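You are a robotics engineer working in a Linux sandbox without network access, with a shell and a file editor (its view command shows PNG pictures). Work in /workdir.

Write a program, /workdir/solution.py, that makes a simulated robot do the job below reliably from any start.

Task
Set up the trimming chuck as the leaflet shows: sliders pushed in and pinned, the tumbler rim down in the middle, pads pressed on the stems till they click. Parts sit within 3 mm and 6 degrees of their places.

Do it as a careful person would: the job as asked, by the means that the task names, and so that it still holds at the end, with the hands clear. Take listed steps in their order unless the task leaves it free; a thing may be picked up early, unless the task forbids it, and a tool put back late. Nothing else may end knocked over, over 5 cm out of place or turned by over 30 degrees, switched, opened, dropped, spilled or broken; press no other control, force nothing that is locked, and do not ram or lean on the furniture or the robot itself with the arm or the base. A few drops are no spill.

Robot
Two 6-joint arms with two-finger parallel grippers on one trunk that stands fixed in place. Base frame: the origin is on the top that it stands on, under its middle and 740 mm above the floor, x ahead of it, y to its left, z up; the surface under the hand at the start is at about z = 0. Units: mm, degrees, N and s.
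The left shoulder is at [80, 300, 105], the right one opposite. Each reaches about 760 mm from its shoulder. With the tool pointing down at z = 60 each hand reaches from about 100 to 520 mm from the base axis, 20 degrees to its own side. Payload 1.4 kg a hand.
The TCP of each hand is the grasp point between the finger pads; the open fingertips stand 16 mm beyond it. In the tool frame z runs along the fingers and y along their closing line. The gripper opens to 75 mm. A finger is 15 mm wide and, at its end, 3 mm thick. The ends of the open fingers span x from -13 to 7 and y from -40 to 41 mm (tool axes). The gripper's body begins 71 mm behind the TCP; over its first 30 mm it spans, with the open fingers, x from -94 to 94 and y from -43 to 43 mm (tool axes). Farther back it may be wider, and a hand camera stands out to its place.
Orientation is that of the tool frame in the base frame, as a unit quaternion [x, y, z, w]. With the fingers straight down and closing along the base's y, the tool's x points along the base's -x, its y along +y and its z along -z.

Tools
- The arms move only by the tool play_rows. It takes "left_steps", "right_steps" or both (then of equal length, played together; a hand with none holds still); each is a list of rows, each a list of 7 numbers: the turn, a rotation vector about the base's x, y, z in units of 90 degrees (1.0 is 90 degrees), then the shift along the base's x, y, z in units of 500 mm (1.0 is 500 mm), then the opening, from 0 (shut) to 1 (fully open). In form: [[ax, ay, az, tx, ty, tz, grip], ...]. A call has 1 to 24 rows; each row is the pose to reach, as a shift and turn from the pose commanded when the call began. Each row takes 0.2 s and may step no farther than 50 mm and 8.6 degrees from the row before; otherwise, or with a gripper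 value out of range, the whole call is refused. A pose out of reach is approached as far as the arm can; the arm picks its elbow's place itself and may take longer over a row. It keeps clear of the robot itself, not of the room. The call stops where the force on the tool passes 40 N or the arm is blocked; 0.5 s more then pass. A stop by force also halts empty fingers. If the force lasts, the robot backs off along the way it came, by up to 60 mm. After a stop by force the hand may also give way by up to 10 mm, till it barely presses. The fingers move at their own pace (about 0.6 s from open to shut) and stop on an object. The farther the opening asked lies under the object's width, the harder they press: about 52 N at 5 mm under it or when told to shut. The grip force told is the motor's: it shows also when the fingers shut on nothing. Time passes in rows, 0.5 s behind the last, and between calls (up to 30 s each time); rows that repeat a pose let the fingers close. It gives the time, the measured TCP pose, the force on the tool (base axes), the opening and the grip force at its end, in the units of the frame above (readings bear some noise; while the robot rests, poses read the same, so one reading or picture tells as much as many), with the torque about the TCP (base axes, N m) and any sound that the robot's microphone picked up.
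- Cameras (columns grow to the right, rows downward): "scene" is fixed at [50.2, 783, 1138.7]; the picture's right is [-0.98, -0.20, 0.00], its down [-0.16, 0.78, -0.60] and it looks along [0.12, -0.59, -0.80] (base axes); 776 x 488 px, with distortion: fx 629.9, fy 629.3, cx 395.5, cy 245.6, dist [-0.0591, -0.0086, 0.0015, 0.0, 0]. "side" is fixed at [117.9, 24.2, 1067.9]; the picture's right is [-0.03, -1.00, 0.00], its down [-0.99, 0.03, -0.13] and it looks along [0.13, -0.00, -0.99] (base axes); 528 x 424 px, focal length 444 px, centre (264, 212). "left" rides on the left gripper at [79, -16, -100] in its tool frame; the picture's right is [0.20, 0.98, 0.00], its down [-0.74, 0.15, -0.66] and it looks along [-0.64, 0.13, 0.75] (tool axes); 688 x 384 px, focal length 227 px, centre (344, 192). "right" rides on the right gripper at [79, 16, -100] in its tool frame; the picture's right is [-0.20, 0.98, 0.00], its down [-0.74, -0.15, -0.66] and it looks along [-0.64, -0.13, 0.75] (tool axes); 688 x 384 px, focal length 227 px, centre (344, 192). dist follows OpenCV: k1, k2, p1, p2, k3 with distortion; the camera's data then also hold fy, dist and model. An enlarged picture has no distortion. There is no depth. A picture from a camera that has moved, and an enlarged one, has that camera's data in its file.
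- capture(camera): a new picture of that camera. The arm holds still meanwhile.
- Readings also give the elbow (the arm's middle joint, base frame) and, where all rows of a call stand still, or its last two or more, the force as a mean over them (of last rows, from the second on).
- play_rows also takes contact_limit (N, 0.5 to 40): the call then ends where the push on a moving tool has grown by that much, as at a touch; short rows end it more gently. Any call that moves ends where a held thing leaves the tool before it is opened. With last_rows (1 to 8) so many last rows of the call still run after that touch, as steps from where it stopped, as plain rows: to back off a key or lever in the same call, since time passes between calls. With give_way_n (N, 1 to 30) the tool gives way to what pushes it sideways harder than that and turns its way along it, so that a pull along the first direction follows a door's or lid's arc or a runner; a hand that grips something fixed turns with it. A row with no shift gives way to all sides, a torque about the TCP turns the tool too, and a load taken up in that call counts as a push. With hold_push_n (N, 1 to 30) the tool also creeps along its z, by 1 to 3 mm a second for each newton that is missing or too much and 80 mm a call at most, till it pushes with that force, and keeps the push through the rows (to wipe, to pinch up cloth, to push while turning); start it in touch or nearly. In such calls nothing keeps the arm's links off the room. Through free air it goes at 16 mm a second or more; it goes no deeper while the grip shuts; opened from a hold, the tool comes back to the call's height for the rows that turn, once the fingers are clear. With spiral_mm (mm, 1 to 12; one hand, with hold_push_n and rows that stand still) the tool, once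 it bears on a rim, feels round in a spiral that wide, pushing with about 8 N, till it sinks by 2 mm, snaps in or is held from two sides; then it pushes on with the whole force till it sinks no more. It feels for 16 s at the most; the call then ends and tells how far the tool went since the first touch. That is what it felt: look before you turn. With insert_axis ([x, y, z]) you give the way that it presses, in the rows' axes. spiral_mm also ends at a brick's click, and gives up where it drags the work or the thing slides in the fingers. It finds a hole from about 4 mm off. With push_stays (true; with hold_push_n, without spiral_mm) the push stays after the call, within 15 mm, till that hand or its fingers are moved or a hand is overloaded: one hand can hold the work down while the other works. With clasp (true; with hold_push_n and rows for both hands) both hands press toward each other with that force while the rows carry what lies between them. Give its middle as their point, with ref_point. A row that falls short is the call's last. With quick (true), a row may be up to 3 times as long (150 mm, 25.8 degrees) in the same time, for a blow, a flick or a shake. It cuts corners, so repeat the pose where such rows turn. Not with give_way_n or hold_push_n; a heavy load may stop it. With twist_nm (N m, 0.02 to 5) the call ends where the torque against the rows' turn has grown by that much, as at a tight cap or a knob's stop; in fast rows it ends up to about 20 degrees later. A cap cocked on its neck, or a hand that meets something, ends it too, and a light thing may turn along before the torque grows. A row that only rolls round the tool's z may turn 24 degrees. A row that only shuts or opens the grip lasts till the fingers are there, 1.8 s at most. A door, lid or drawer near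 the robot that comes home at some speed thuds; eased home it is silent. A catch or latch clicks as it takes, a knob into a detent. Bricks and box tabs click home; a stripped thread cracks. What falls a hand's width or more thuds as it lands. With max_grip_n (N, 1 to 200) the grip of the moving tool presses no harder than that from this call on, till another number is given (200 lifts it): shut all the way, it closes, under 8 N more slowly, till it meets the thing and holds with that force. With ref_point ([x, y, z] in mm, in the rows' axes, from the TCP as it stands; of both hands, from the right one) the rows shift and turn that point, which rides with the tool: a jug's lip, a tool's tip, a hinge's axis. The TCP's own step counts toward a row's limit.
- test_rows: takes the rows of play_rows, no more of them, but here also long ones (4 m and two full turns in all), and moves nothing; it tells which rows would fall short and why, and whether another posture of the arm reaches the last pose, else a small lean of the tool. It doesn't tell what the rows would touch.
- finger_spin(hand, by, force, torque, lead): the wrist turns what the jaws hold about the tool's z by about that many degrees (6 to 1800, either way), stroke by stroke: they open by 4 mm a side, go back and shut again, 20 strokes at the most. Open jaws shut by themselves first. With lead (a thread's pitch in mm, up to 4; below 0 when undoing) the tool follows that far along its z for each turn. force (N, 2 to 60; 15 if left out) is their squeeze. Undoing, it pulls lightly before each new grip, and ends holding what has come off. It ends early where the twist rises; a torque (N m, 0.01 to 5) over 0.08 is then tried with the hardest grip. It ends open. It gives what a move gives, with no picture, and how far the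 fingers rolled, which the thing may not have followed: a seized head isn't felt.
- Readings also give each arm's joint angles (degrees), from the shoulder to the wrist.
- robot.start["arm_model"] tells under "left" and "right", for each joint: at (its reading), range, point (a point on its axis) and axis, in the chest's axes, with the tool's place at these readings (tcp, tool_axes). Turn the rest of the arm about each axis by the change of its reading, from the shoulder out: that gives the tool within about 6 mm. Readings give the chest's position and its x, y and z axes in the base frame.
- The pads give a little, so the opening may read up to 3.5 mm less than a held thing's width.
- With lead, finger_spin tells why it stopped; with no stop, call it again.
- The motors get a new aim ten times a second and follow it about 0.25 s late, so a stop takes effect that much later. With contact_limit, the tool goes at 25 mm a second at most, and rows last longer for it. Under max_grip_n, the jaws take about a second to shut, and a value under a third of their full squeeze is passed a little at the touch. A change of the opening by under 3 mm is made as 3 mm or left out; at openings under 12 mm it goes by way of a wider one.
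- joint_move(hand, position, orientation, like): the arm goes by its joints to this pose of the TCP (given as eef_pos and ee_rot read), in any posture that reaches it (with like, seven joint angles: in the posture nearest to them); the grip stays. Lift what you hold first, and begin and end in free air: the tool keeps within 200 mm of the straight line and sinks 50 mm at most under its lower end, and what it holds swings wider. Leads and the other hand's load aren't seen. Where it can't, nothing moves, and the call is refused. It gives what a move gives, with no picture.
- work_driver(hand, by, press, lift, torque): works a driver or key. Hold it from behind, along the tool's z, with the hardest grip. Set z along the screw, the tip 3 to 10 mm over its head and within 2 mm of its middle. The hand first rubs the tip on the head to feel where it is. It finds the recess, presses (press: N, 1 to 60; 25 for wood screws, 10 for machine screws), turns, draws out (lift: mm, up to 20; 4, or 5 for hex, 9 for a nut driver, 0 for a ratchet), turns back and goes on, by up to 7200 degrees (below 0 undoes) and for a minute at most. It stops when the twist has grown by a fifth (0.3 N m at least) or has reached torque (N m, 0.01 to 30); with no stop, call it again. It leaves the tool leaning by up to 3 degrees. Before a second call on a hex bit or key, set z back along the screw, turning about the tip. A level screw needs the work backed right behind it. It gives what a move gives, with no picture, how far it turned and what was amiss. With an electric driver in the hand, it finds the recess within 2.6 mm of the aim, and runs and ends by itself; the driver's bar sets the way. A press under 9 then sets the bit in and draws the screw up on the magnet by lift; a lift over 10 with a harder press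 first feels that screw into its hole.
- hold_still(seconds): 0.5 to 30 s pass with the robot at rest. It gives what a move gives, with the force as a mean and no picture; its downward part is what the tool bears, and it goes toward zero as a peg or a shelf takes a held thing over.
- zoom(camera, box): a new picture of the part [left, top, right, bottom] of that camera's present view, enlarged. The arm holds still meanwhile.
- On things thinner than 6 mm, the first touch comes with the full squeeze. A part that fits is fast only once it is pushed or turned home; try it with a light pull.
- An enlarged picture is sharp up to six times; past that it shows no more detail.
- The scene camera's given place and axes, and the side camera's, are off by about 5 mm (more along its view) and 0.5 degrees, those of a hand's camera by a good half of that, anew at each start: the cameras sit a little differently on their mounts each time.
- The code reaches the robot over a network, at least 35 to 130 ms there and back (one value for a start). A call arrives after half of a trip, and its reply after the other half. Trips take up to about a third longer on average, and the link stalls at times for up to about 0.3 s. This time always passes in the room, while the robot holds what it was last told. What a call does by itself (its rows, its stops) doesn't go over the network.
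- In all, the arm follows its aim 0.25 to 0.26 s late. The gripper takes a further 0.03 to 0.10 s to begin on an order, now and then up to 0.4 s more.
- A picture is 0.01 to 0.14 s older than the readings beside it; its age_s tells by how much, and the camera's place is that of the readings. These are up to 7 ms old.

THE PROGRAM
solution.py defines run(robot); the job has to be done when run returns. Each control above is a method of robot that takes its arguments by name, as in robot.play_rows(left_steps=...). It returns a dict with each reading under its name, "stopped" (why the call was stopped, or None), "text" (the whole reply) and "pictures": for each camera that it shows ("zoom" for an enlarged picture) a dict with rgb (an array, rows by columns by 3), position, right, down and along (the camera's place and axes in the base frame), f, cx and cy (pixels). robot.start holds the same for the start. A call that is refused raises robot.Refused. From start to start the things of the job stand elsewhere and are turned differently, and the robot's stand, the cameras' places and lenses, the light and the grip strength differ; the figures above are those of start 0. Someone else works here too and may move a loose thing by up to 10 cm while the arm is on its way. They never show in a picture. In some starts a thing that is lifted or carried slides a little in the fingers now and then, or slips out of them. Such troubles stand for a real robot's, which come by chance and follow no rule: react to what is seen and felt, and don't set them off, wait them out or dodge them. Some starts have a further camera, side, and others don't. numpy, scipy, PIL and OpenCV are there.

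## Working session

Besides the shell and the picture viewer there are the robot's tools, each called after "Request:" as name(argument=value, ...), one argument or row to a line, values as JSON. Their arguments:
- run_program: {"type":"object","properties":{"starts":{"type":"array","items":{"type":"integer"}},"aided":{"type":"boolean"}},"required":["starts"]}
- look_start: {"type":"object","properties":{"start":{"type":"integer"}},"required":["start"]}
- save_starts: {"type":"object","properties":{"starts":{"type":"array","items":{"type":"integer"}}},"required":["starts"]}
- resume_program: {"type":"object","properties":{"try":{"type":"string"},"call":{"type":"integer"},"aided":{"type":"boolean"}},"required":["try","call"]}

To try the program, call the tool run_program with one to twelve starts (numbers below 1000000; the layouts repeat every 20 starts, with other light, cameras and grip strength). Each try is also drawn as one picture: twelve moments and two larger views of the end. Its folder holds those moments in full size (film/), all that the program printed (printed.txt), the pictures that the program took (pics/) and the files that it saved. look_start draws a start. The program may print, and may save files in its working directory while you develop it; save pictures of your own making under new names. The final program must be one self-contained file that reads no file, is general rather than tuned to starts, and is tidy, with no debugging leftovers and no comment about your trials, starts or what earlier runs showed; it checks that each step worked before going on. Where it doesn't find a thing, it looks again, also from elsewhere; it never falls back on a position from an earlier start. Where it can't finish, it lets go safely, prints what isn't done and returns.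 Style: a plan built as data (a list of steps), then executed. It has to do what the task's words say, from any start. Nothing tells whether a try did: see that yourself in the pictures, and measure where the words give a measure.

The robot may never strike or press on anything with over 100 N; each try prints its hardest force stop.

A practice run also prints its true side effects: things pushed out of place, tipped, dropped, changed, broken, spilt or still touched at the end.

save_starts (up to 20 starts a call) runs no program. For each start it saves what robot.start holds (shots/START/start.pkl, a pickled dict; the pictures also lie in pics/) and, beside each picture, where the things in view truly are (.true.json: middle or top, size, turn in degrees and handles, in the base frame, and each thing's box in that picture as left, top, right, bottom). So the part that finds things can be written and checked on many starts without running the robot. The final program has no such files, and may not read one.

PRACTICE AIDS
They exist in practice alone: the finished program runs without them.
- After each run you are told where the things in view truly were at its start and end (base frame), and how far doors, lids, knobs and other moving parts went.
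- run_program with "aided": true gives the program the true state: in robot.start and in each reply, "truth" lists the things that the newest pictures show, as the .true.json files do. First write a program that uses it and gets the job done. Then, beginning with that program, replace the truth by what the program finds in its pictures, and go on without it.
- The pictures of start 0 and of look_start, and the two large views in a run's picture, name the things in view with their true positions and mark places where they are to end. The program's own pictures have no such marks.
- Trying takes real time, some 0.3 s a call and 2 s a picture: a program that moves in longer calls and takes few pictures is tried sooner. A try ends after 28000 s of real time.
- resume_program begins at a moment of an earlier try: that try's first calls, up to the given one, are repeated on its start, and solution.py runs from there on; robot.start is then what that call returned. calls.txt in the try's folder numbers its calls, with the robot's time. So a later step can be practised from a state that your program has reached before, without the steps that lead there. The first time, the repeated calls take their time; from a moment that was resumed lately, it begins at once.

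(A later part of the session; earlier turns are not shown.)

View /workdir/v/ends.png

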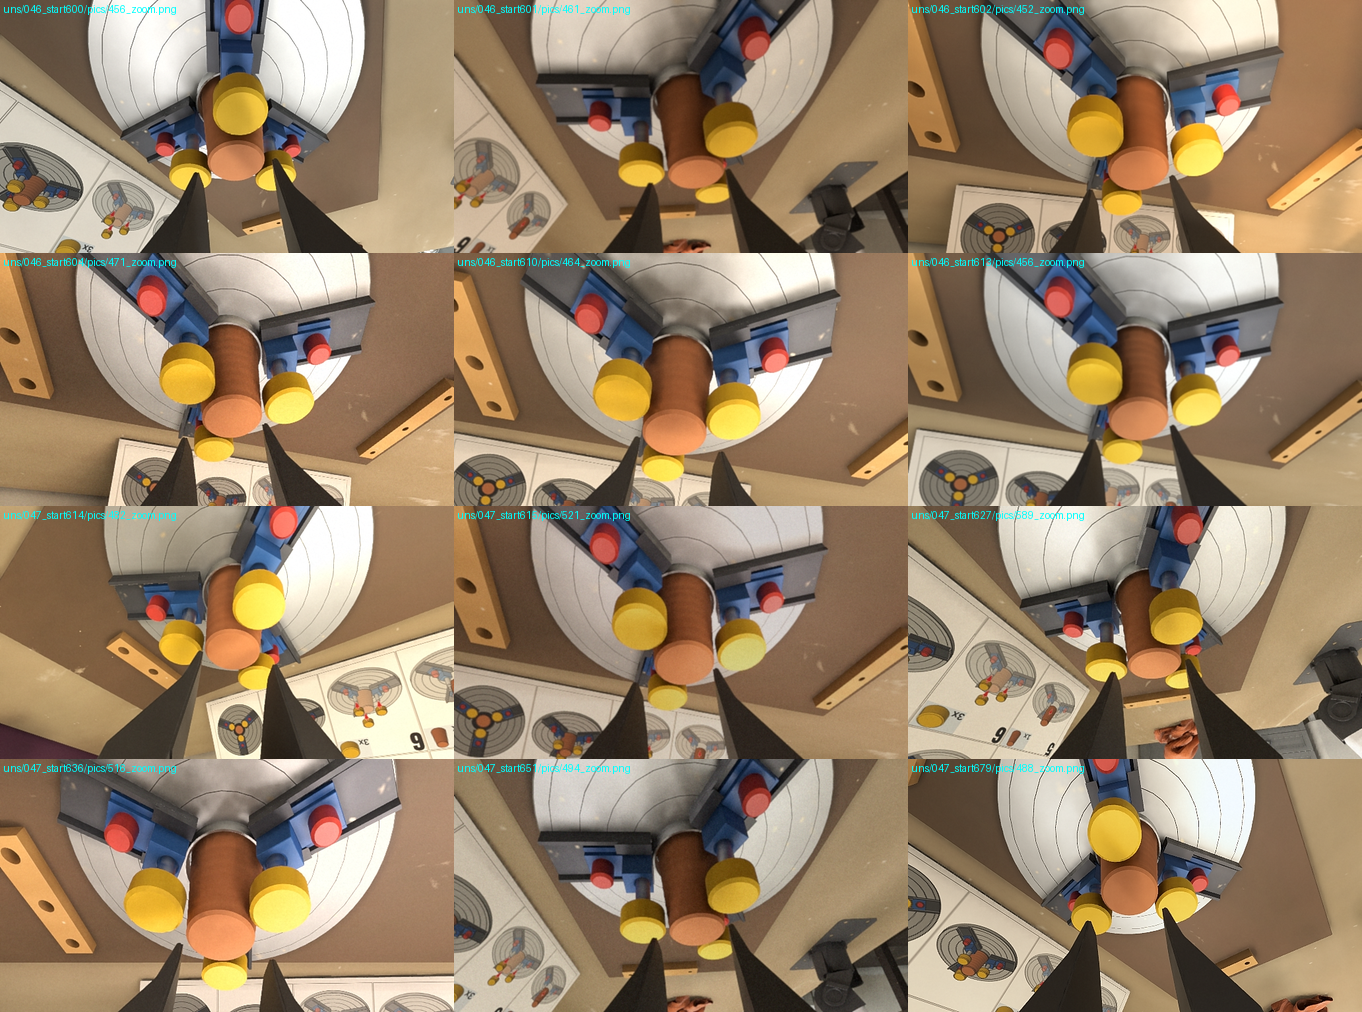

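Request:
run_program(
  starts=[70003,123446,250017,999985,480009,31338],
)

```text
start 70003: the program ran to its end; ended at 719 s after 460 calls; force stops 0; side effects: none; picture: runs/048_start70003/film.png
truly, at the start (base frame, mm): jaw slider middle [448.0, 325.0, 26.0], turned 0.0 degrees; locking pin middle [445.0, 415.0, 30.0], turned -90.0 degrees; jaw stem middle [445.0, -25.0, 42.0], turned -90.0 degrees; jaw slider middle [360.0, 325.0, 26.0], turned 0.0 degrees; locking pin middle [390.0, 415.0, 30.0], turned -90.0 degrees; jaw stem middle [395.0, -25.0, 42.0], turned -90.0 degrees; jaw slider middle [185.0, 0.0, 14.0], turned -91.0 degrees; locking pin middle [335.0, 415.0, 30.0], turned -90.0 degrees; jaw stem middle [345.0, -25.0, 42.0], turned -90.0 degrees; upturned tumbler middle [260.0, -40.0, 55.0], turned -90.0 degrees; jaw pad middle [516.0, -110.0, 17.0], turned -95.0 degrees; jaw pad middle [421.0, -180.0, 17.0], turned -178.0 degrees; chuck plate middle [355.0, 150.0, 28.0], turned -90.0 degrees; chuck board middle [355.0, 150.0, 14.0], turned -90.0 degrees; chuck leaflet middle [625.0, 180.0, 133.0], turned -90.0 degrees; orange t-shirt middle [364.0, 732.0, 32.0], its own corners (two of the hem, then the upper outer ends) [[359.0, 811.0, 1.0], [369.0, 739.0, 1.0], [266.0, 682.0, 1.0], [441.0, 787.0, 1.0]], the middle of its top edge [342.0, 648.0, 5.0], 21% lying open
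truly, at the end (base frame, mm): jaw slider middle [325.0, 99.0, 50.0], turned -120.0 degrees; locking pin middle [318.0, 86.0, 46.0], turned 141.0 degrees; jaw stem middle [335.0, 115.0, 74.0], turned -75.0 degrees; jaw slider middle [414.0, 150.0, 50.0], turned 0.0 degrees; locking pin middle [429.0, 150.0, 46.0], turned -134.0 degrees; jaw stem middle [396.0, 150.0, 74.0], turned -60.0 degrees; jaw slider middle [326.0, 201.0, 50.0], turned 119.0 degrees; locking pin middle [318.0, 214.0, 46.0], turned -15.0 degrees; jaw stem middle [335.0, 185.0, 74.0], turned -59.0 degrees; upturned tumbler middle [356.0, 151.0, 71.0], turned -30.0 degrees; jaw pad middle [335.0, 185.0, 102.0], turned -51.0 degrees; jaw pad middle [335.0, 115.0, 102.0], turned -40.0 degrees; jaw pad middle [396.0, 150.0, 102.0], turned 26.0 degrees; chuck plate middle [355.0, 150.0, 28.0], turned -90.0 degrees; chuck board middle [355.0, 150.0, 14.0], turned -90.0 degrees; orange t-shirt middle [364.0, 732.0, 32.0], its own corners (two of the hem, then the upper outer ends) [[359.0, 811.0, 1.0], [369.0, 739.0, 1.0], [266.0, 682.0, 1.0], [441.0, 787.0, 1.0]], the middle of its top edge [342.0, 648.0, 5.0], 21% lying open
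The chuck is set up.

start 123446: the program ran to its end; ended at 1158 s after 674 calls; force stops 0; side effects: none; picture: runs/048_start123446/film.png
truly, at the start (base frame, mm): jaw slider middle [454.0, 239.0, 26.0], turned -27.0 degrees; locking pin middle [445.0, 315.0, 30.0], turned -90.0 degrees; jaw stem middle [445.0, -125.0, 42.0], turned -90.0 degrees; jaw slider middle [342.0, 224.0, 26.0], turned 115.0 degrees; locking pin middle [390.0, 315.0, 30.0], turned -90.0 degrees; jaw stem middle [395.0, -125.0, 42.0], turned -90.0 degrees; jaw slider middle [181.0, 213.0, 14.0], turned 177.0 degrees; locking pin middle [335.0, 315.0, 30.0], turned -90.0 degrees; jaw stem middle [345.0, -125.0, 42.0], turned -90.0 degrees; upturned tumbler middle [237.0, -114.0, 55.0], turned 5.0 degrees; jaw pad middle [506.0, -244.0, 17.0], turned -80.0 degrees; jaw pad middle [445.0, -269.0, 17.0], turned 132.0 degrees; jaw pad middle [196.0, -194.0, 17.0], turned 91.0 degrees; chuck plate middle [355.0, 50.0, 28.0], turned -90.0 degrees; chuck board middle [355.0, 50.0, 14.0], turned -90.0 degrees; chuck leaflet middle [618.0, 74.0, 133.0], turned -89.0 degrees
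truly, at the end (base frame, mm): jaw slider middle [414.0, 50.0, 50.0], turned 0.0 degrees; locking pin middle [318.0, 114.0, 46.0], turned 147.0 degrees; jaw stem middle [334.0, 85.0, 74.0], turned -61.0 degrees; jaw slider middle [325.0, 101.0, 50.0], turned 120.0 degrees; locking pin middle [429.0, 50.0, 46.0], turned -90.0 degrees; jaw stem middle [396.0, 49.0, 74.0], turned -77.0 degrees; jaw slider middle [325.0, -1.0, 50.0], turned -120.0 degrees; locking pin middle [318.0, -14.0, 46.0], turned 173.0 degrees; jaw stem middle [334.0, 15.0, 74.0], turned -77.0 degrees; upturned tumbler middle [354.0, 51.0, 71.0], turned 7.0 degrees; jaw pad middle [334.0, 85.0, 102.0], turned 41.0 degrees; jaw pad middle [396.0, 49.0, 102.0], turned -132.0 degrees; jaw pad middle [334.0, 15.0, 102.0], turned 3.0 degrees; orange t-shirt middle [364.0, 632.0, 32.0], its own corners (two of the hem, then the upper outer ends) [[359.0, 711.0, 1.0], [369.0, 639.0, 1.0], [266.0, 582.0, 1.0], [441.0, 687.0, 1.0]], the middle of its top edge [342.0, 548.0, 5.0], 21% lying open; chuck plate middle [355.0, 50.0, 28.0], turned -90.0 degrees; chuck board middle [355.0, 50.0, 14.0], turned -90.0 degrees
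Trouble with 'pin slider 3': the left arm was stopped: stopped in row 6 (left hand): the held thing left the tool; the commanded pose is now the measured one
The pin has slipped out of the left hand.
Trouble with 'pin slider 3': the left arm doesn't get where it should
Trouble with 'pin slider 3': the pin didn't go in
Trouble with 'press pad 1 on till it clicks': list.remove(x): x not in list
Trouble with 'press pad 3 on till it clicks': the left arm was stopped: out of reach
The chuck is set up.

start 250017: the program ran to its end; ended at 722 s after 444 calls; force stops 0; side effects: none; picture: runs/048_start250017/film.png
truly, at the start (base frame, mm): jaw slider middle [511.0, 134.0, 19.0], turned -90.0 degrees; locking pin middle [500.0, 299.0, 17.0], turned 173.0 degrees; jaw stem middle [445.0, -125.0, 42.0], turned -90.0 degrees; jaw slider middle [349.0, 251.0, 26.0], turned -117.0 degrees; locking pin middle [425.0, 292.0, 29.0], turned -32.0 degrees; jaw stem middle [395.0, -125.0, 42.0], turned -90.0 degrees; jaw slider middle [198.0, 232.0, 21.0], turned -119.0 degrees; locking pin middle [335.0, 315.0, 30.0], turned -90.0 degrees; jaw stem middle [345.0, -125.0, 42.0], turned -90.0 degrees; upturned tumbler middle [182.0, -108.0, 43.0], turned 19.0 degrees; jaw pad middle [464.0, -173.0, 22.0], turned -134.0 degrees; jaw pad middle [479.0, -258.0, 22.0], turned -48.0 degrees; jaw pad middle [263.0, -189.0, 22.0], turned -139.0 degrees; chuck plate middle [355.0, 50.0, 28.0], turned -90.0 degrees; chuck board middle [355.0, 50.0, 14.0], turned -90.0 degrees; chuck leaflet middle [635.0, 50.0, 133.0], turned -90.0 degrees
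truly, at the end (base frame, mm): jaw slider middle [325.0, -2.0, 50.0], turned -120.0 degrees; locking pin middle [429.0, 50.0, 46.0], turned -180.0 degrees; jaw stem middle [395.0, 50.0, 74.0], turned -75.0 degrees; jaw slider middle [325.0, 101.0, 50.0], turned 120.0 degrees; locking pin middle [318.0, 114.0, 46.0], turned -93.0 degrees; jaw stem middle [334.0, 85.0, 74.0], turned -59.0 degrees; jaw slider middle [414.0, 50.0, 50.0], turned 0.0 degrees; locking pin middle [317.0, -14.0, 46.0], turned 153.0 degrees; jaw stem middle [334.0, 14.0, 74.0], turned -75.0 degrees; upturned tumbler middle [354.0, 50.0, 71.0], turned 65.0 degrees; jaw pad middle [334.0, 14.0, 102.0], turned -121.0 degrees; jaw pad middle [395.0, 50.0, 102.0], turned -20.0 degrees; jaw pad middle [334.0, 85.0, 102.0], turned -123.0 degrees; orange t-shirt middle [364.0, 632.0, 32.0], its own corners (two of the hem, then the upper outer ends) [[359.0, 711.0, 1.0], [369.0, 639.0, 1.0], [266.0, 582.0, 1.0], [441.0, 687.0, 1.0]], the middle of its top edge [342.0, 548.0, 5.0], 21% lying open; chuck plate middle [355.0, 50.0, 28.0], turned -90.0 degrees; chuck board middle [355.0, 50.0, 14.0], turned -90.0 degrees
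Trouble with 'push slider 2 in': the left arm was stopped: out of reach
The chuck is set up.

start 999985: the program ran to its end; ended at 707 s after 441 calls; force stops 0; side effects: none; picture: runs/048_start999985/film.png
truly, at the start (base frame, mm): jaw slider middle [441.0, 249.0, 26.0], turned -9.0 degrees; locking pin middle [395.0, 315.0, 30.0], turned -90.0 degrees; jaw stem middle [395.0, -125.0, 42.0], turned -90.0 degrees; jaw slider middle [313.0, 245.0, 26.0], turned 156.0 degrees; locking pin middle [340.0, 315.0, 30.0], turned -90.0 degrees; jaw stem middle [345.0, -125.0, 42.0], turned -90.0 degrees; jaw slider middle [135.0, 238.0, 19.0], turned -129.0 degrees; locking pin middle [285.0, 315.0, 30.0], turned -90.0 degrees; jaw stem middle [295.0, -125.0, 42.0], turned -90.0 degrees; upturned tumbler middle [210.0, -140.0, 55.0], turned -90.0 degrees; jaw pad middle [454.0, -250.0, 17.0], turned 136.0 degrees; jaw pad middle [344.0, -204.0, 22.0], turned 4.0 degrees; jaw pad middle [264.0, -205.0, 22.0], turned 90.0 degrees; chuck plate middle [305.0, 50.0, 28.0], turned -90.0 degrees; chuck board middle [305.0, 50.0, 14.0], turned -90.0 degrees; chuck leaflet middle [585.0, 36.0, 133.0], turned -89.0 degrees
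truly, at the end (base frame, mm): jaw slider middle [364.0, 50.0, 50.0], turned 1.0 degrees; locking pin middle [268.0, 114.0, 46.0], turned -151.0 degrees; jaw stem middle [345.0, 50.0, 74.0], turned -75.0 degrees; jaw slider middle [275.0, 101.0, 50.0], turned 120.0 degrees; locking pin middle [268.0, -14.0, 46.0], turned 139.0 degrees; jaw stem middle [284.0, 85.0, 74.0], turned -59.0 degrees; jaw slider middle [276.0, -1.0, 50.0], turned -120.0 degrees; locking pin middle [379.0, 50.0, 46.0], turned -114.0 degrees; jaw stem middle [285.0, 15.0, 74.0], turned -59.0 degrees; upturned tumbler middle [305.0, 51.0, 71.0], turned -78.0 degrees; jaw pad middle [285.0, 15.0, 102.0], turned -154.0 degrees; jaw pad middle [284.0, 85.0, 102.0], turned 96.0 degrees; jaw pad middle [345.0, 50.0, 102.0], turned 90.0 degrees; orange t-shirt middle [314.0, 632.0, 32.0], its own corners (two of the hem, then the upper outer ends) [[309.0, 711.0, 1.0], [319.0, 639.0, 1.0], [216.0, 582.0, 1.0], [391.0, 687.0, 1.0]], the middle of its top edge [292.0, 548.0, 5.0], 21% lying open; chuck plate middle [305.0, 50.0, 28.0], turned -90.0 degrees; chuck board middle [305.0, 50.0, 14.0], turned -90.0 degrees
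The chuck is set up.

start 480009: the program ran to its end; ended at 697 s after 454 calls; force stops 0; side effects: none; picture: runs/048_start480009/film.png
truly, at the start (base frame, mm): jaw slider middle [447.0, 220.0, 26.0], turned -88.0 degrees; locking pin middle [485.0, 317.0, 21.0], turned 91.0 degrees; jaw stem middle [445.0, -125.0, 42.0], turned -90.0 degrees; jaw slider middle [360.0, 225.0, 26.0], turned 0.0 degrees; locking pin middle [390.0, 315.0, 30.0], turned -90.0 degrees; jaw stem middle [395.0, -125.0, 42.0], turned -90.0 degrees; jaw slider middle [197.0, 209.0, 14.0], turned 90.0 degrees; locking pin middle [335.0, 315.0, 30.0], turned -90.0 degrees; jaw stem middle [345.0, -125.0, 42.0], turned -90.0 degrees; upturned tumbler middle [227.0, -119.0, 55.0], turned 102.0 degrees; jaw pad middle [478.0, -219.0, 22.0], turned 150.0 degrees; jaw pad middle [334.0, -270.0, 17.0], turned 100.0 degrees; jaw pad middle [230.0, -189.0, 22.0], turned 159.0 degrees; chuck plate middle [355.0, 50.0, 28.0], turned -90.0 degrees; chuck board middle [355.0, 50.0, 14.0], turned -90.0 degrees; chuck leaflet middle [623.0, 76.0, 133.0], turned -92.0 degrees
truly, at the end (base frame, mm): jaw slider middle [325.0, 101.0, 50.0], turned 119.0 degrees; locking pin middle [318.0, 114.0, 46.0], turned 101.0 degrees; jaw stem middle [396.0, 50.0, 74.0], turned -74.0 degrees; jaw slider middle [325.0, -1.0, 50.0], turned -120.0 degrees; locking pin middle [429.0, 50.0, 46.0], turned -96.0 degrees; jaw stem middle [334.0, 85.0, 74.0], turned -60.0 degrees; jaw slider middle [414.0, 50.0, 50.0], turned 1.0 degrees; locking pin middle [318.0, -14.0, 46.0], turned 158.0 degrees; jaw stem middle [334.0, 15.0, 74.0], turned -75.0 degrees; upturned tumbler middle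 [354.0, 51.0, 71.0], turned 117.0 degrees; jaw pad middle [334.0, 15.0, 102.0], turned -158.0 degrees; jaw pad middle [396.0, 50.0, 102.0], turned -156.0 degrees; jaw pad middle [334.0, 85.0, 102.0], turned -169.0 degrees; orange t-shirt middle [364.0, 632.0, 32.0], its own corners (two of the hem, then the upper outer ends) [[359.0, 711.0, 1.0], [369.0, 639.0, 1.0], [266.0, 582.0, 1.0], [441.0, 687.0, 1.0]], the middle of its top edge [342.0, 548.0, 5.0], 21% lying open; chuck plate middle [355.0, 50.0, 28.0], turned -90.0 degrees; chuck board middle [355.0, 50.0, 14.0], turned -90.0 degrees
The chuck is set up.

start 31338: the program ran to its end; ended at 641 s after 431 calls; force stops 0; side effects: none; picture: runs/048_start31338/film.png
truly, at the start (base frame, mm): jaw slider middle [513.0, 172.0, 19.0], turned -89.0 degrees; locking pin middle [445.0, 265.0, 30.0], turned -90.0 degrees; jaw stem middle [445.0, -175.0, 42.0], turned -90.0 degrees; jaw slider middle [360.0, 175.0, 26.0], turned 0.0 degrees; locking pin middle [390.0, 265.0, 30.0], turned -90.0 degrees; jaw stem middle [395.0, -175.0, 42.0], turned -90.0 degrees; jaw slider middle [188.0, 148.0, 20.0], turned 162.0 degrees; locking pin middle [335.0, 265.0, 30.0], turned -90.0 degrees; jaw stem middle [345.0, -175.0, 42.0], turned -90.0 degrees; upturned tumbler middle [216.0, -201.0, 55.0], turned 47.0 degrees; jaw pad middle [460.0, -306.0, 22.0], turned 65.0 degrees; jaw pad middle [366.0, -296.0, 22.0], turned -174.0 degrees; jaw pad middle [314.0, -255.0, 22.0], turned 90.0 degrees; chuck leaflet middle [614.0, -124.0, 133.0], turned -92.0 degrees; orange t-shirt middle [364.0, 582.0, 32.0], its own corners (two of the hem, then the upper outer ends) [[359.0, 661.0, 1.0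], [369.0, 589.0, 1.0], [266.0, 532.0, 1.0], [441.0, 637.0, 1.0]], the middle of its top edge [342.0, 498.0, 5.0], 21% lying open; chuck plate middle [355.0, 0.0, 28.0], turned -90.0 degrees
truly, at the end (base frame, mm): jaw slider middle [326.0, -51.0, 50.0], turned -120.0 degrees; locking pin middle [318.0, -64.0, 46.0], turned 149.0 degrees; jaw stem middle [395.0, 0.0, 74.0], turned -59.0 degrees; jaw slider middle [414.0, 0.0, 50.0], turned 0.0 degrees; locking pin middle [429.0, 0.0, 46.0], turned -90.0 degrees; jaw stem middle [334.0, 36.0, 74.0], turned -60.0 degrees; jaw slider middle [326.0, 52.0, 50.0], turned 120.0 degrees; locking pin middle [318.0, 65.0, 46.0], turned -149.0 degrees; jaw stem middle [335.0, -35.0, 74.0], turned -79.0 degrees; upturned tumbler middle [354.0, -1.0, 71.0], turned 76.0 degrees; jaw pad middle [334.0, 36.0, 102.0], turned 155.0 degrees; jaw pad middle [395.0, 0.0, 102.0], turned -148.0 degrees; jaw pad middle [335.0, -35.0, 102.0], turned 137.0 degrees; orange t-shirt middle [364.0, 582.0, 32.0], its own corners (two of the hem, then the upper outer ends) [[359.0, 661.0, 1.0], [369.0, 589.0, 1.0], [266.0, 532.0, 1.0], [441.0, 637.0, 1.0]], the middle of its top edge [342.0, 498.0, 5.0], 21% lying open
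The chuck is set up.
```

```bash
cd /workdir && grep -n "remove(" -r src/ && wc -l src/*.py solution.py
```

```text
src/h_cell.py:261:        self.parts.remove(part)
src/h_cell.py:279:                self.parts.remove(part)
   142 src/a_geo.py
   355 src/b_fit.py
   132 src/c_shapes.py
   143 src/c_xparts.py
    86 src/d_cal.py
   277 src/e_find.py
   198 src/f_arm.py
   111 src/g_room.py
   338 src/h_cell.py
   226 src/i_plan.py
   354 src/j_work.py
    70 src/k_main.py
  2408 solution.py
  4840 total
```

```bash
cd /workdir && cat src/h_cell.py
```

```text
# ---------------------------------------------------------------- the robot at its table

UNSEEN = Shape([box((-300, 170), (-480, 480), (0, 98))])
SEARCH_GRID = np.array(list(itertools.product(np.arange(-275, 180, 35.0), np.arange(-455, 440, 35.0), (24,))))
FIRST_VIEWS = [(320, 90, 45), (300, 200, 30), (270, 40, 55), (350, 150, 60), (230, 150, 30), (300, 0, 70)]


class Cell:
    """The arms, and what is known of the things on the table.

    The stems have no colour to be found by, so they are looked for in their rack's holes first.
    Till the leaflet has been seen, the arms keep clear of the nearest place where it could stand."""

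    def __init__(self, robot):
        self.robot = robot
        self.arms = [Arm(robot, "left"), Arm(robot, "right")]
        self.parts = [Part(STEM, at, 0.5, []) for at in STEM.racked]
        self.leaflet = pose(None, (145, 0, 0))
        self.unseen, self.last_loss = SEARCH_GRID, None
        self.wary, self.strays = True, 0
        self.pressed = set()

    def of_kind(self, kind):
        return [part for part in self.parts if part.kind is kind]

    def loose(self, kind):
        return [part for part in self.of_kind(kind) if part.seat is None and not part.holder]

    def seated(self, kind, seat):
        return next((part for part in self.of_kind(kind) if part.seat == seat), None)

    def obstacles(self, *without, blanket=False):
        feet = [arm.calibration.foot() * [1, 1, 0] for arm in self.arms if arm.calibration.sightings]
        placed = [(TABLE, HERE, 0), (FIXTURE, HERE, 0), (RING, HERE, 0), (LEAFLET, self.leaflet, 4)]
        base = next(arm.calibration.base for arm in self.arms if arm.calibration.sightings)
        placed += [(ARM_BASE, pose(base[:3, :3], foot), 0) for foot in feet]
        placed.append((CAMERA_POLE, pose(base[:3, :3], np.mean(feet, 0) - 60 * base[:3, 0]) if len(feet) == 2 else base, 0))
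        placed += [(part.kind.shape, part.at, part.doubt()) for part in self.parts if not part.holder and part not in without]
        return Obstacles(placed + [(UNSEEN, HERE, 0)] * (self.wary or blanket))

    def travel(self, arm, goal, rest=1):
        """Takes an arm through free air to these readings; the other arm makes way first."""
        for other in self.arms:
            if other is not arm:
                self.park(other)
        self.swing(arm, goal, rest)

    def park(self, arm):
        if not arm.is_parked():
            self.swing(arm, PARKED[arm.side], 0)

    def swing(self, arm, goal, rest):
        path = route(arm, goal, self.obstacles(), self.obstacles(blanket=True))
        if path is None:
            arm.mishaps.append(arm.tool(goal))
            raise Setback(f"no free way for the {arm.side} arm")
        arm.trim, arm.sag = HERE, np.zeros(6)
        arm.follow(path, rest)

    def screened(self, view, *without):
        """A view that knows what may stand in front of these parts."""
        parts = [(part.kind.shape, part.place(), 0.3) for part in self.parts if part not in without]
        return view.behind(view.hand, (LEAFLET, self.leaflet, 0), *parts)

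    def placed(self, view, arm):
        view.camera, view.cast = arm.camera(), arm.cast
        view.hand = (hand_shape(round(arm.width())), arm.tool(), 1.0)
        return self.screened(view)

    def picture(self, arm, box=None):
        if box is None:
            return self.placed(View(self.robot.capture(camera=arm.side)["pictures"][arm.side]), arm)
        return self.placed(View(self.robot.zoom(camera=arm.side, box=box)["pictures"]["zoom"]), arm)

    def close_up(self, arm, wide, points):
        """An enlarged picture of the part of a wide one that holds these points."""
        pixels = wide.project(points)
        size = np.array([wide.width, wide.height])
        half = size * np.clip((np.ptp(pixels, axis=0) / size).max() * 0.6, 1 / 12, 0.5)
        middle = np.clip((pixels.min(0) + pixels.max(0)) / 2, half, size - half)
        return self.picture(arm, np.r_[middle - half, middle + half].round().astype(int).tolist())

    def look(self, arm, closely=None):
        """A wide picture, and an enlarged one of some points if asked; the fixture in them tells where the hand is."""
        views = [self.picture(arm)]
        if closely is not None:
            views.append(self.close_up(arm, views[0], closely))
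        guess = views[0].camera
        prior = np.linalg.inv(4 * arm.calibration.doubt(arm.q))
        for reaches in ([5, 3, 2], [12, 9, 6, 4, 3, 2]):
            fit = fit_edges(FIXTURE, HERE, views[:1], prior, reaches, guess[:3, 3])
            if fit.support > 0.68:
                break
        else:
            start = climb(functools.partial(shade_match, views[0], PLATE_SHADES), HERE, guess[:3, 3], 1.5, 5)
            other = fit_edges(FIXTURE, start, views[:1], prior / 4, [6, 4, 3, 2], guess[:3, 3], HERE)
            fit = other if other.count > max(400, 1.2 * fit.count) else fit
        self.strays += fit.support < min(0.47, fit.count / 800)
        if fit.count > 80 and fit.support > 0.55:
            self.strays = 0
            if closely is not None:
                fit = fit_edges(FIXTURE, fit.at, views, prior, [4, 2.5], guess[:3, 3], HERE)
            camera = inverse(fit.at) @ guess
            arm.calibration.learn(arm.q, camera, fit.information)
            arm.trim = camera @ inverse(arm.calibration.camera(arm.q)[0])
            views = [self.placed(view, arm) for view in views]
        LOG.append(dict(what='look',side=arm.side,q=arm.q,views=views,fit=fit,guess=guess,reply=arm.reply,tool=arm.tool(),width=arm.width(),n=self.robot.n,parts=[(p.kind.name,p.place(),p.merit,p.seat,bool(p.holder)) for p in self.parts]))  #DBG
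        return views

    def check_bearings(self):
        if self.strays > 1:
            raise Impasse("the chuck plate doesn't show where it was")

    def hidden(self, part, camera):
        """The share of a part that other parts hide from a camera."""
        points = carry(part.at, part.kind.skin[::3])
        return np.any([other.kind.shape.hides(carry(inverse(other.at), points), carry(inverse(other.at), camera[:3, 3]), -0.5)
                       for other in self.parts if other is not part and not other.holder], 0).mean()

    def vantage(self, point, distance, arms=None, avoid=(), watch=None):
        """An arm, and readings at which its camera sees the point from about this far below the tool.

        It keeps to other headings than the tool poses to avoid, and sees as much as it can of a part to watch."""
        options = []
        for arm, heading, lean in itertools.product(arms or self.arms, range(0, 360, 15), (-15, -5, 5, 15, 25, 35)):
            tool = hand_pose(point, heading, lean)
            for farther in (0, 25, 50):
                q = arm.joints(shifted(tool, -(distance + farther) * tool[:3, 2]))
                if q is not None and not any(apart(arm.tool(q), other)[1] < 40 for other in avoid):
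                    cost = abs(q - arm.q).sum() + abs(q[5]) / 2 + abs(lean) / 12 + farther / 20 + 2 / slack(arm.side, q)
                    options.append((cost + 1.5 * arm.is_parked(), arm, q))
        obstacles, best = self.obstacles(), (math.inf, None, None)
        for cost, arm, q in sorted(options, key=lambda option: option[0])[:250]:
            if cost < best[0] and watch:
                camera = arm.tool(q) @ arm.calibration.mount
                face_on = abs(unit(camera[:3, 3] - point) @ watch.at[:3, 2])
                askew = {PAD: 0.5 - face_on, STEM: face_on - 0.4 - watch.at[2, 2]}.get(watch.kind, 0)
                cost += 20 * (self.hidden(watch, camera) + max(0, askew))
            if cost < best[0] and obstacles.hand_room(arm, q, arm.grip) >= 8:
                best = (cost, arm, q)
        return best[1:]

    def meet_fixture(self, arm):
        """Finds the fixture with an arm's camera, and learns how the arm and the camera truly stand."""
        s = 1 if arm.side == "left" else -1
        for x, y, heading in FIRST_VIEWS:
            arm.follow([joints_for(arm.side, hand_pose((x, s * y, 155), -s * heading, 8))])
            view = self.picture(arm)
            fit = find_fixture(view.behind(view.hand))
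            if fit.support > 0.62 and fit.count > 600:
                break
        else:
            raise Setback("the chuck plate was not found")
        camera = inverse(fit.at) @ arm.camera()
        yaw = about(Z, -math.degrees(math.atan2(fit.at[1, 0], fit.at[0, 0])))
        arm.calibration.restart(pose(yaw, -yaw @ fit.at[:3, 3] * [1, 1, 0]))
        arm.calibration.learn(arm.q, camera, fit.information)
        wides, fingers = [], []
        for point in (None, (-40, 70 * s, 28), (30, 10 * s, 28), (-70, -10 * s, 28)):
            if point is not None:
                q = self.vantage(point, 115, [arm], [view.camera @ inverse(arm.calibration.mount) for view in wides])[1]
                if q is None:
                    continue
                self.swing(arm, q, 1)
            wide, close = self.look(arm, carry(arm.tool(), box((7,), (-52, 52), (-25, 25))))
            wides.append(wide)
            fingers.append(close.behind())
            fingers[-1].camera = camera_mount(arm.side)
            fit = find_fingers(fingers)
            arm.calibration.mount = inverse(fit.at) @ camera_mount(arm.side)
            arm.calibration.solve()
        print('fingers %.2f'%fit.support,(inverse(fit.at)@camera_mount(arm.side))[:3,3]-camera_mount(arm.side)[:3,3])  #DBG
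        if fit.support < 0.5:
            raise Setback(f"the {arm.side} camera doesn't show its fingers")
        arm.cast = plate_colour(wides)
        for view in wides:
            view.cast = arm.cast
        return wides

    def get_bearings(self):
        """Calibrates both arms on the fixture, and finds the leaflet."""
        for arm in self.arms:
            arm.rebase(4)
            arm.follow([PARKED[arm.side]], 0)
        wides = []
        for arm in self.arms:
            wides += self.meet_fixture(arm)
            if arm is self.arms[0]:
                self.park(arm)
        self.leaflet = find_leaflet([view.behind(view.hand) for view in wides]).at
        for view in wides[1:4] + wides[5:]:
            self.notice(view)
            self.unseen = self.unseen[~self.covered(view, 330)]

    # ------------------------------------------------------------ keeping track of the parts

    def notice(self, view, *studied):
        """Brings the loose parts up to date with a wide picture."""
        for kind in KINDS:
            if kind.tint is None:
                continue
            verdicts = {part: self.verdict(part, view) for part in self.loose(kind) if part not in studied}
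            doubted = [part for part, verdict in verdicts.items() if verdict != "fine"]
            for pixel in patches(kind, self.screened(view, *doubted)):
                known = next((part for part in doubted if covers(kind, part.at, view, pixel)), None)
                self.identify(kind, view, pixel, known, 3)
                doubted = [part for part in doubted if part is not known]
            for part in doubted:
                if verdicts[part] == "gone":
                    print('   gone',kind.name,part.middle())  #DBG
                    self.forget(part)
            surplus = len(self.of_kind(kind)) - len(kind.seats)
            if surplus > 0:
                weakest = sorted(self.loose(kind), key=lambda part: part.merit + (part in studied))[:surplus]
                self.parts = [part for part in self.parts if part not in weakest or part.merit > 0.65]

    def verdict(self, part, view):
        """What a view says of a loose part: that it is fine, gone, or worth a new fit."""
        distance = distance_to(view, part.middle())
        if distance > 380 or not view.inside(view.project(part.middle()), 8):
            return "fine"
        agreement, share = colour_agreement(part.kind, part.at, self.screened(view, part))
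        if share < 0.6:
            return "fine"
        news = all(angle(part.middle() - view.camera[:3, 3], part.middle() - old.camera[:3, 3]) > 20
                   or distance < 0.8 * distance_to(old, part.middle()) for old in part.views)
        unsure = part.merit < 0.75 or not is_upright(part.at)
        return "gone" if agreement < 0.2 else "unsure" if agreement < 0.5 or (unsure and news) else "fine"

    def identify(self, kind, view, pixel, known, tries):
        """Fits a part to a patch of its colour, along with its earlier views where it hasn't moved since."""
        views = [view]
        guesses = guesses_for(kind, self.screened(view, known), pixel, tries)
        at, score = best_fit(kind, guesses + [known.at] if known else guesses, [self.screened(view, known)])
        if known and known.views:
            both = views + sorted(known.views, key=lambda old: distance_to(old, known.middle()) / old.f ** 0.5)[:2]
            joint_at, joint_score = best_fit(kind, [at, known.at, *guesses], [self.screened(v, known) for v in both])
            if joint_score > score - 0.17:
                at, score, views = joint_at, joint_score, both
        print('   id',kind.name,'known' if known else 'new',carry(at,kind.shape.middle).round(),'tilt %.0f merit %.2f views %d'%(angle(at[:3,2],Z),score,len(views)))  #DBG
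        if known:
            if score > min(0.45, known.merit):
                self.refitted(known, at, score, views)
        elif score > 0.45 and all(offset(kind, at, part.place())[0] > kind.painted.radius for part in self.of_kind(kind)):
            self.parts.append(Part(kind, at, score, views))

    def refitted(self, part, at, score, views):
        """Takes a new fit of a part. A pad looks alike both ways up but for its hole, so all that was seen of that counts."""
        if part.kind is PAD:
            facing = part.facing * (at[:3, 2] @ part.at[:3, 2]) / 2 + hole_side(at, self.screened(views[0], part))
            part.facing, at = abs(facing), at if facing >= 0 else at @ pose(about(X, 180), 20 * Z)
        if part.kind is STEM and at[2, 2] < 0.5:
            at = shifted(at, np.clip(-height_over_ground(STEM, at), 0, 2.5) * Z)
        part.at, part.merit, part.views = at, score, views

    def forget(self, part):
        """Gives a part up as lost; the search for it will begin where it last was."""
        self.unseen, self.last_loss = SEARCH_GRID, part.middle()
        self.parts.remove(part)

    def spot_stems(self, arm, wide):
        """Looks closely at whatever may be a stem in a wide picture, and once more from another side."""
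        known = list(self.parts)
        for pixel in patches(STEM, self.screened(wide))[:4]:
            place = wide.at_height(pixel, 24)
            close = self.close_up(arm, wide, place + box((-36, 36), (-36, 36), (0,)))
            LOG.append(dict(what='spot',views=[close],fit=Fit(HERE),reply=arm.reply,tool=arm.tool(),width=arm.width(),n=self.robot.n,place=place,parts=[(p.kind.name,p.place(),p.merit,p.seat,bool(p.holder)) for p in self.parts]))  #DBG
            self.identify(STEM, close, close.project(place), None, 6)
        for part in [part for part in self.of_kind(STEM) if part not in known]:
            arm, q = self.vantage(part.middle(), 80, avoid=[wide.hand[1]], watch=part)
            part.merit = 0
            if arm and self.missing([STEM]):
                self.travel(arm, q)
                close = self.close_look(arm, part)[1]
                self.identify(STEM, close, close.project(part.middle()), part, 6)
            if part.merit < 0.53 or len(part.views) < 2:
                self.parts.remove(part)

    def missing(self, kinds):
        return [kind for kind in kinds if sum(part.merit >= 0.5 for part in self.of_kind(kind)) < len(kind.seats)]

    def search(self, kinds):
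        """Looks round till all parts of these kinds are known: first at the board, or where one was lost."""
        while self.missing(kinds) and len(self.unseen):
            beyond = (np.maximum(abs(self.unseen[:, :2]) - BOARD_HALF, 0) if self.last_loss is None
                      else (self.unseen - self.last_loss)[:, :2])
            weights = np.exp(-np.linalg.norm(beyond, axis=1) / 70)
            spacing = np.linalg.norm(self.unseen[:, None] - self.unseen, axis=2)
            best = (np.exp(-(spacing / 90) ** 2) @ weights).argmax()
            point = self.unseen[best]
            self.unseen = self.unseen[spacing[best] > 30]
            arm, q = self.vantage(point, 125)
            print('  search',point,arm and arm.side,len(self.unseen),[k.name for k in self.missing(kinds)])  #DBG
            if arm:
                self.travel(arm, q)
                wide = self.look(arm)[0]
                self.notice(wide)
                if self.missing([STEM]):
                    self.spot_stems(arm, wide)
                self.unseen = self.unseen[~self.covered(wide, 250 if self.missing([STEM]) else 330)]

    def covered(self, view, distance):
        """Which of the places yet to be searched a view shows from near enough."""
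        near = np.linalg.norm(self.unseen - view.camera[:3, 3], axis=1) < distance
        return self.screened(view).shows(self.unseen, 14) & near

    def close_look(self, arm, part):
        return self.look(arm, part.middle() + box(*[np.array([-1, 1]) * (0.6 * part.kind.shape.radius + 8)] * 3))

    def study(self, arm, part):
        """Looks closely at a part that lies before the hand; tells whether it is there, and forgets it if not.

        It counts as seated once it has been pressed home and is seen to be there."""
        kind = part.kind
        wide, close = self.close_look(arm, part)
        at, score = best_fit(kind, [part.at], [self.screened(close, part)])
        if score > 0.74 and (is_upright(at) or kind is STEM and at[2, 2] > 0.99):
            self.refitted(part, at, score, [close])
        else:
            part.merit = min(part.merit, 0.4)
            for view in (close, wide):
                pixel = next((p for p in patches(kind, self.screened(view, part)) if covers(kind, part.at, view, p)),
                             None if kind.tint else view.project(part.middle()))
                if pixel is not None and part.merit < 0.7:
                    self.identify(kind, view, pixel, part, 7)
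            if part.merit < min(0.7, score - 0.1):
                self.refitted(part, at, score, [close])
        seat = seat_entered(kind, part.at)
        home = (kind, seat) in self.pressed and not differ(kind, part.at, kind.seats[seat], 2.2, 4.5)
        part.seat = seat if home else None
        print('   study',kind.name,part.middle(),'tilt %.0f merit %.2f'%(angle(part.at[:3,2],Z),part.merit),'first %.2f'%score,'' if seat is None else 'seat %d %s %s %.1f'%(seat,home,(inverse(kind.seats[seat])@part.at)[:3,3],offset(kind,part.at,kind.seats[seat])[1]))  #DBG
        LOG[-1]['fitted']=[(kind.name,part.at)]  #DBG
        if part.merit <= 0.5:
            self.forget(part)
        self.notice(wide, part)
        return part in self.parts
```

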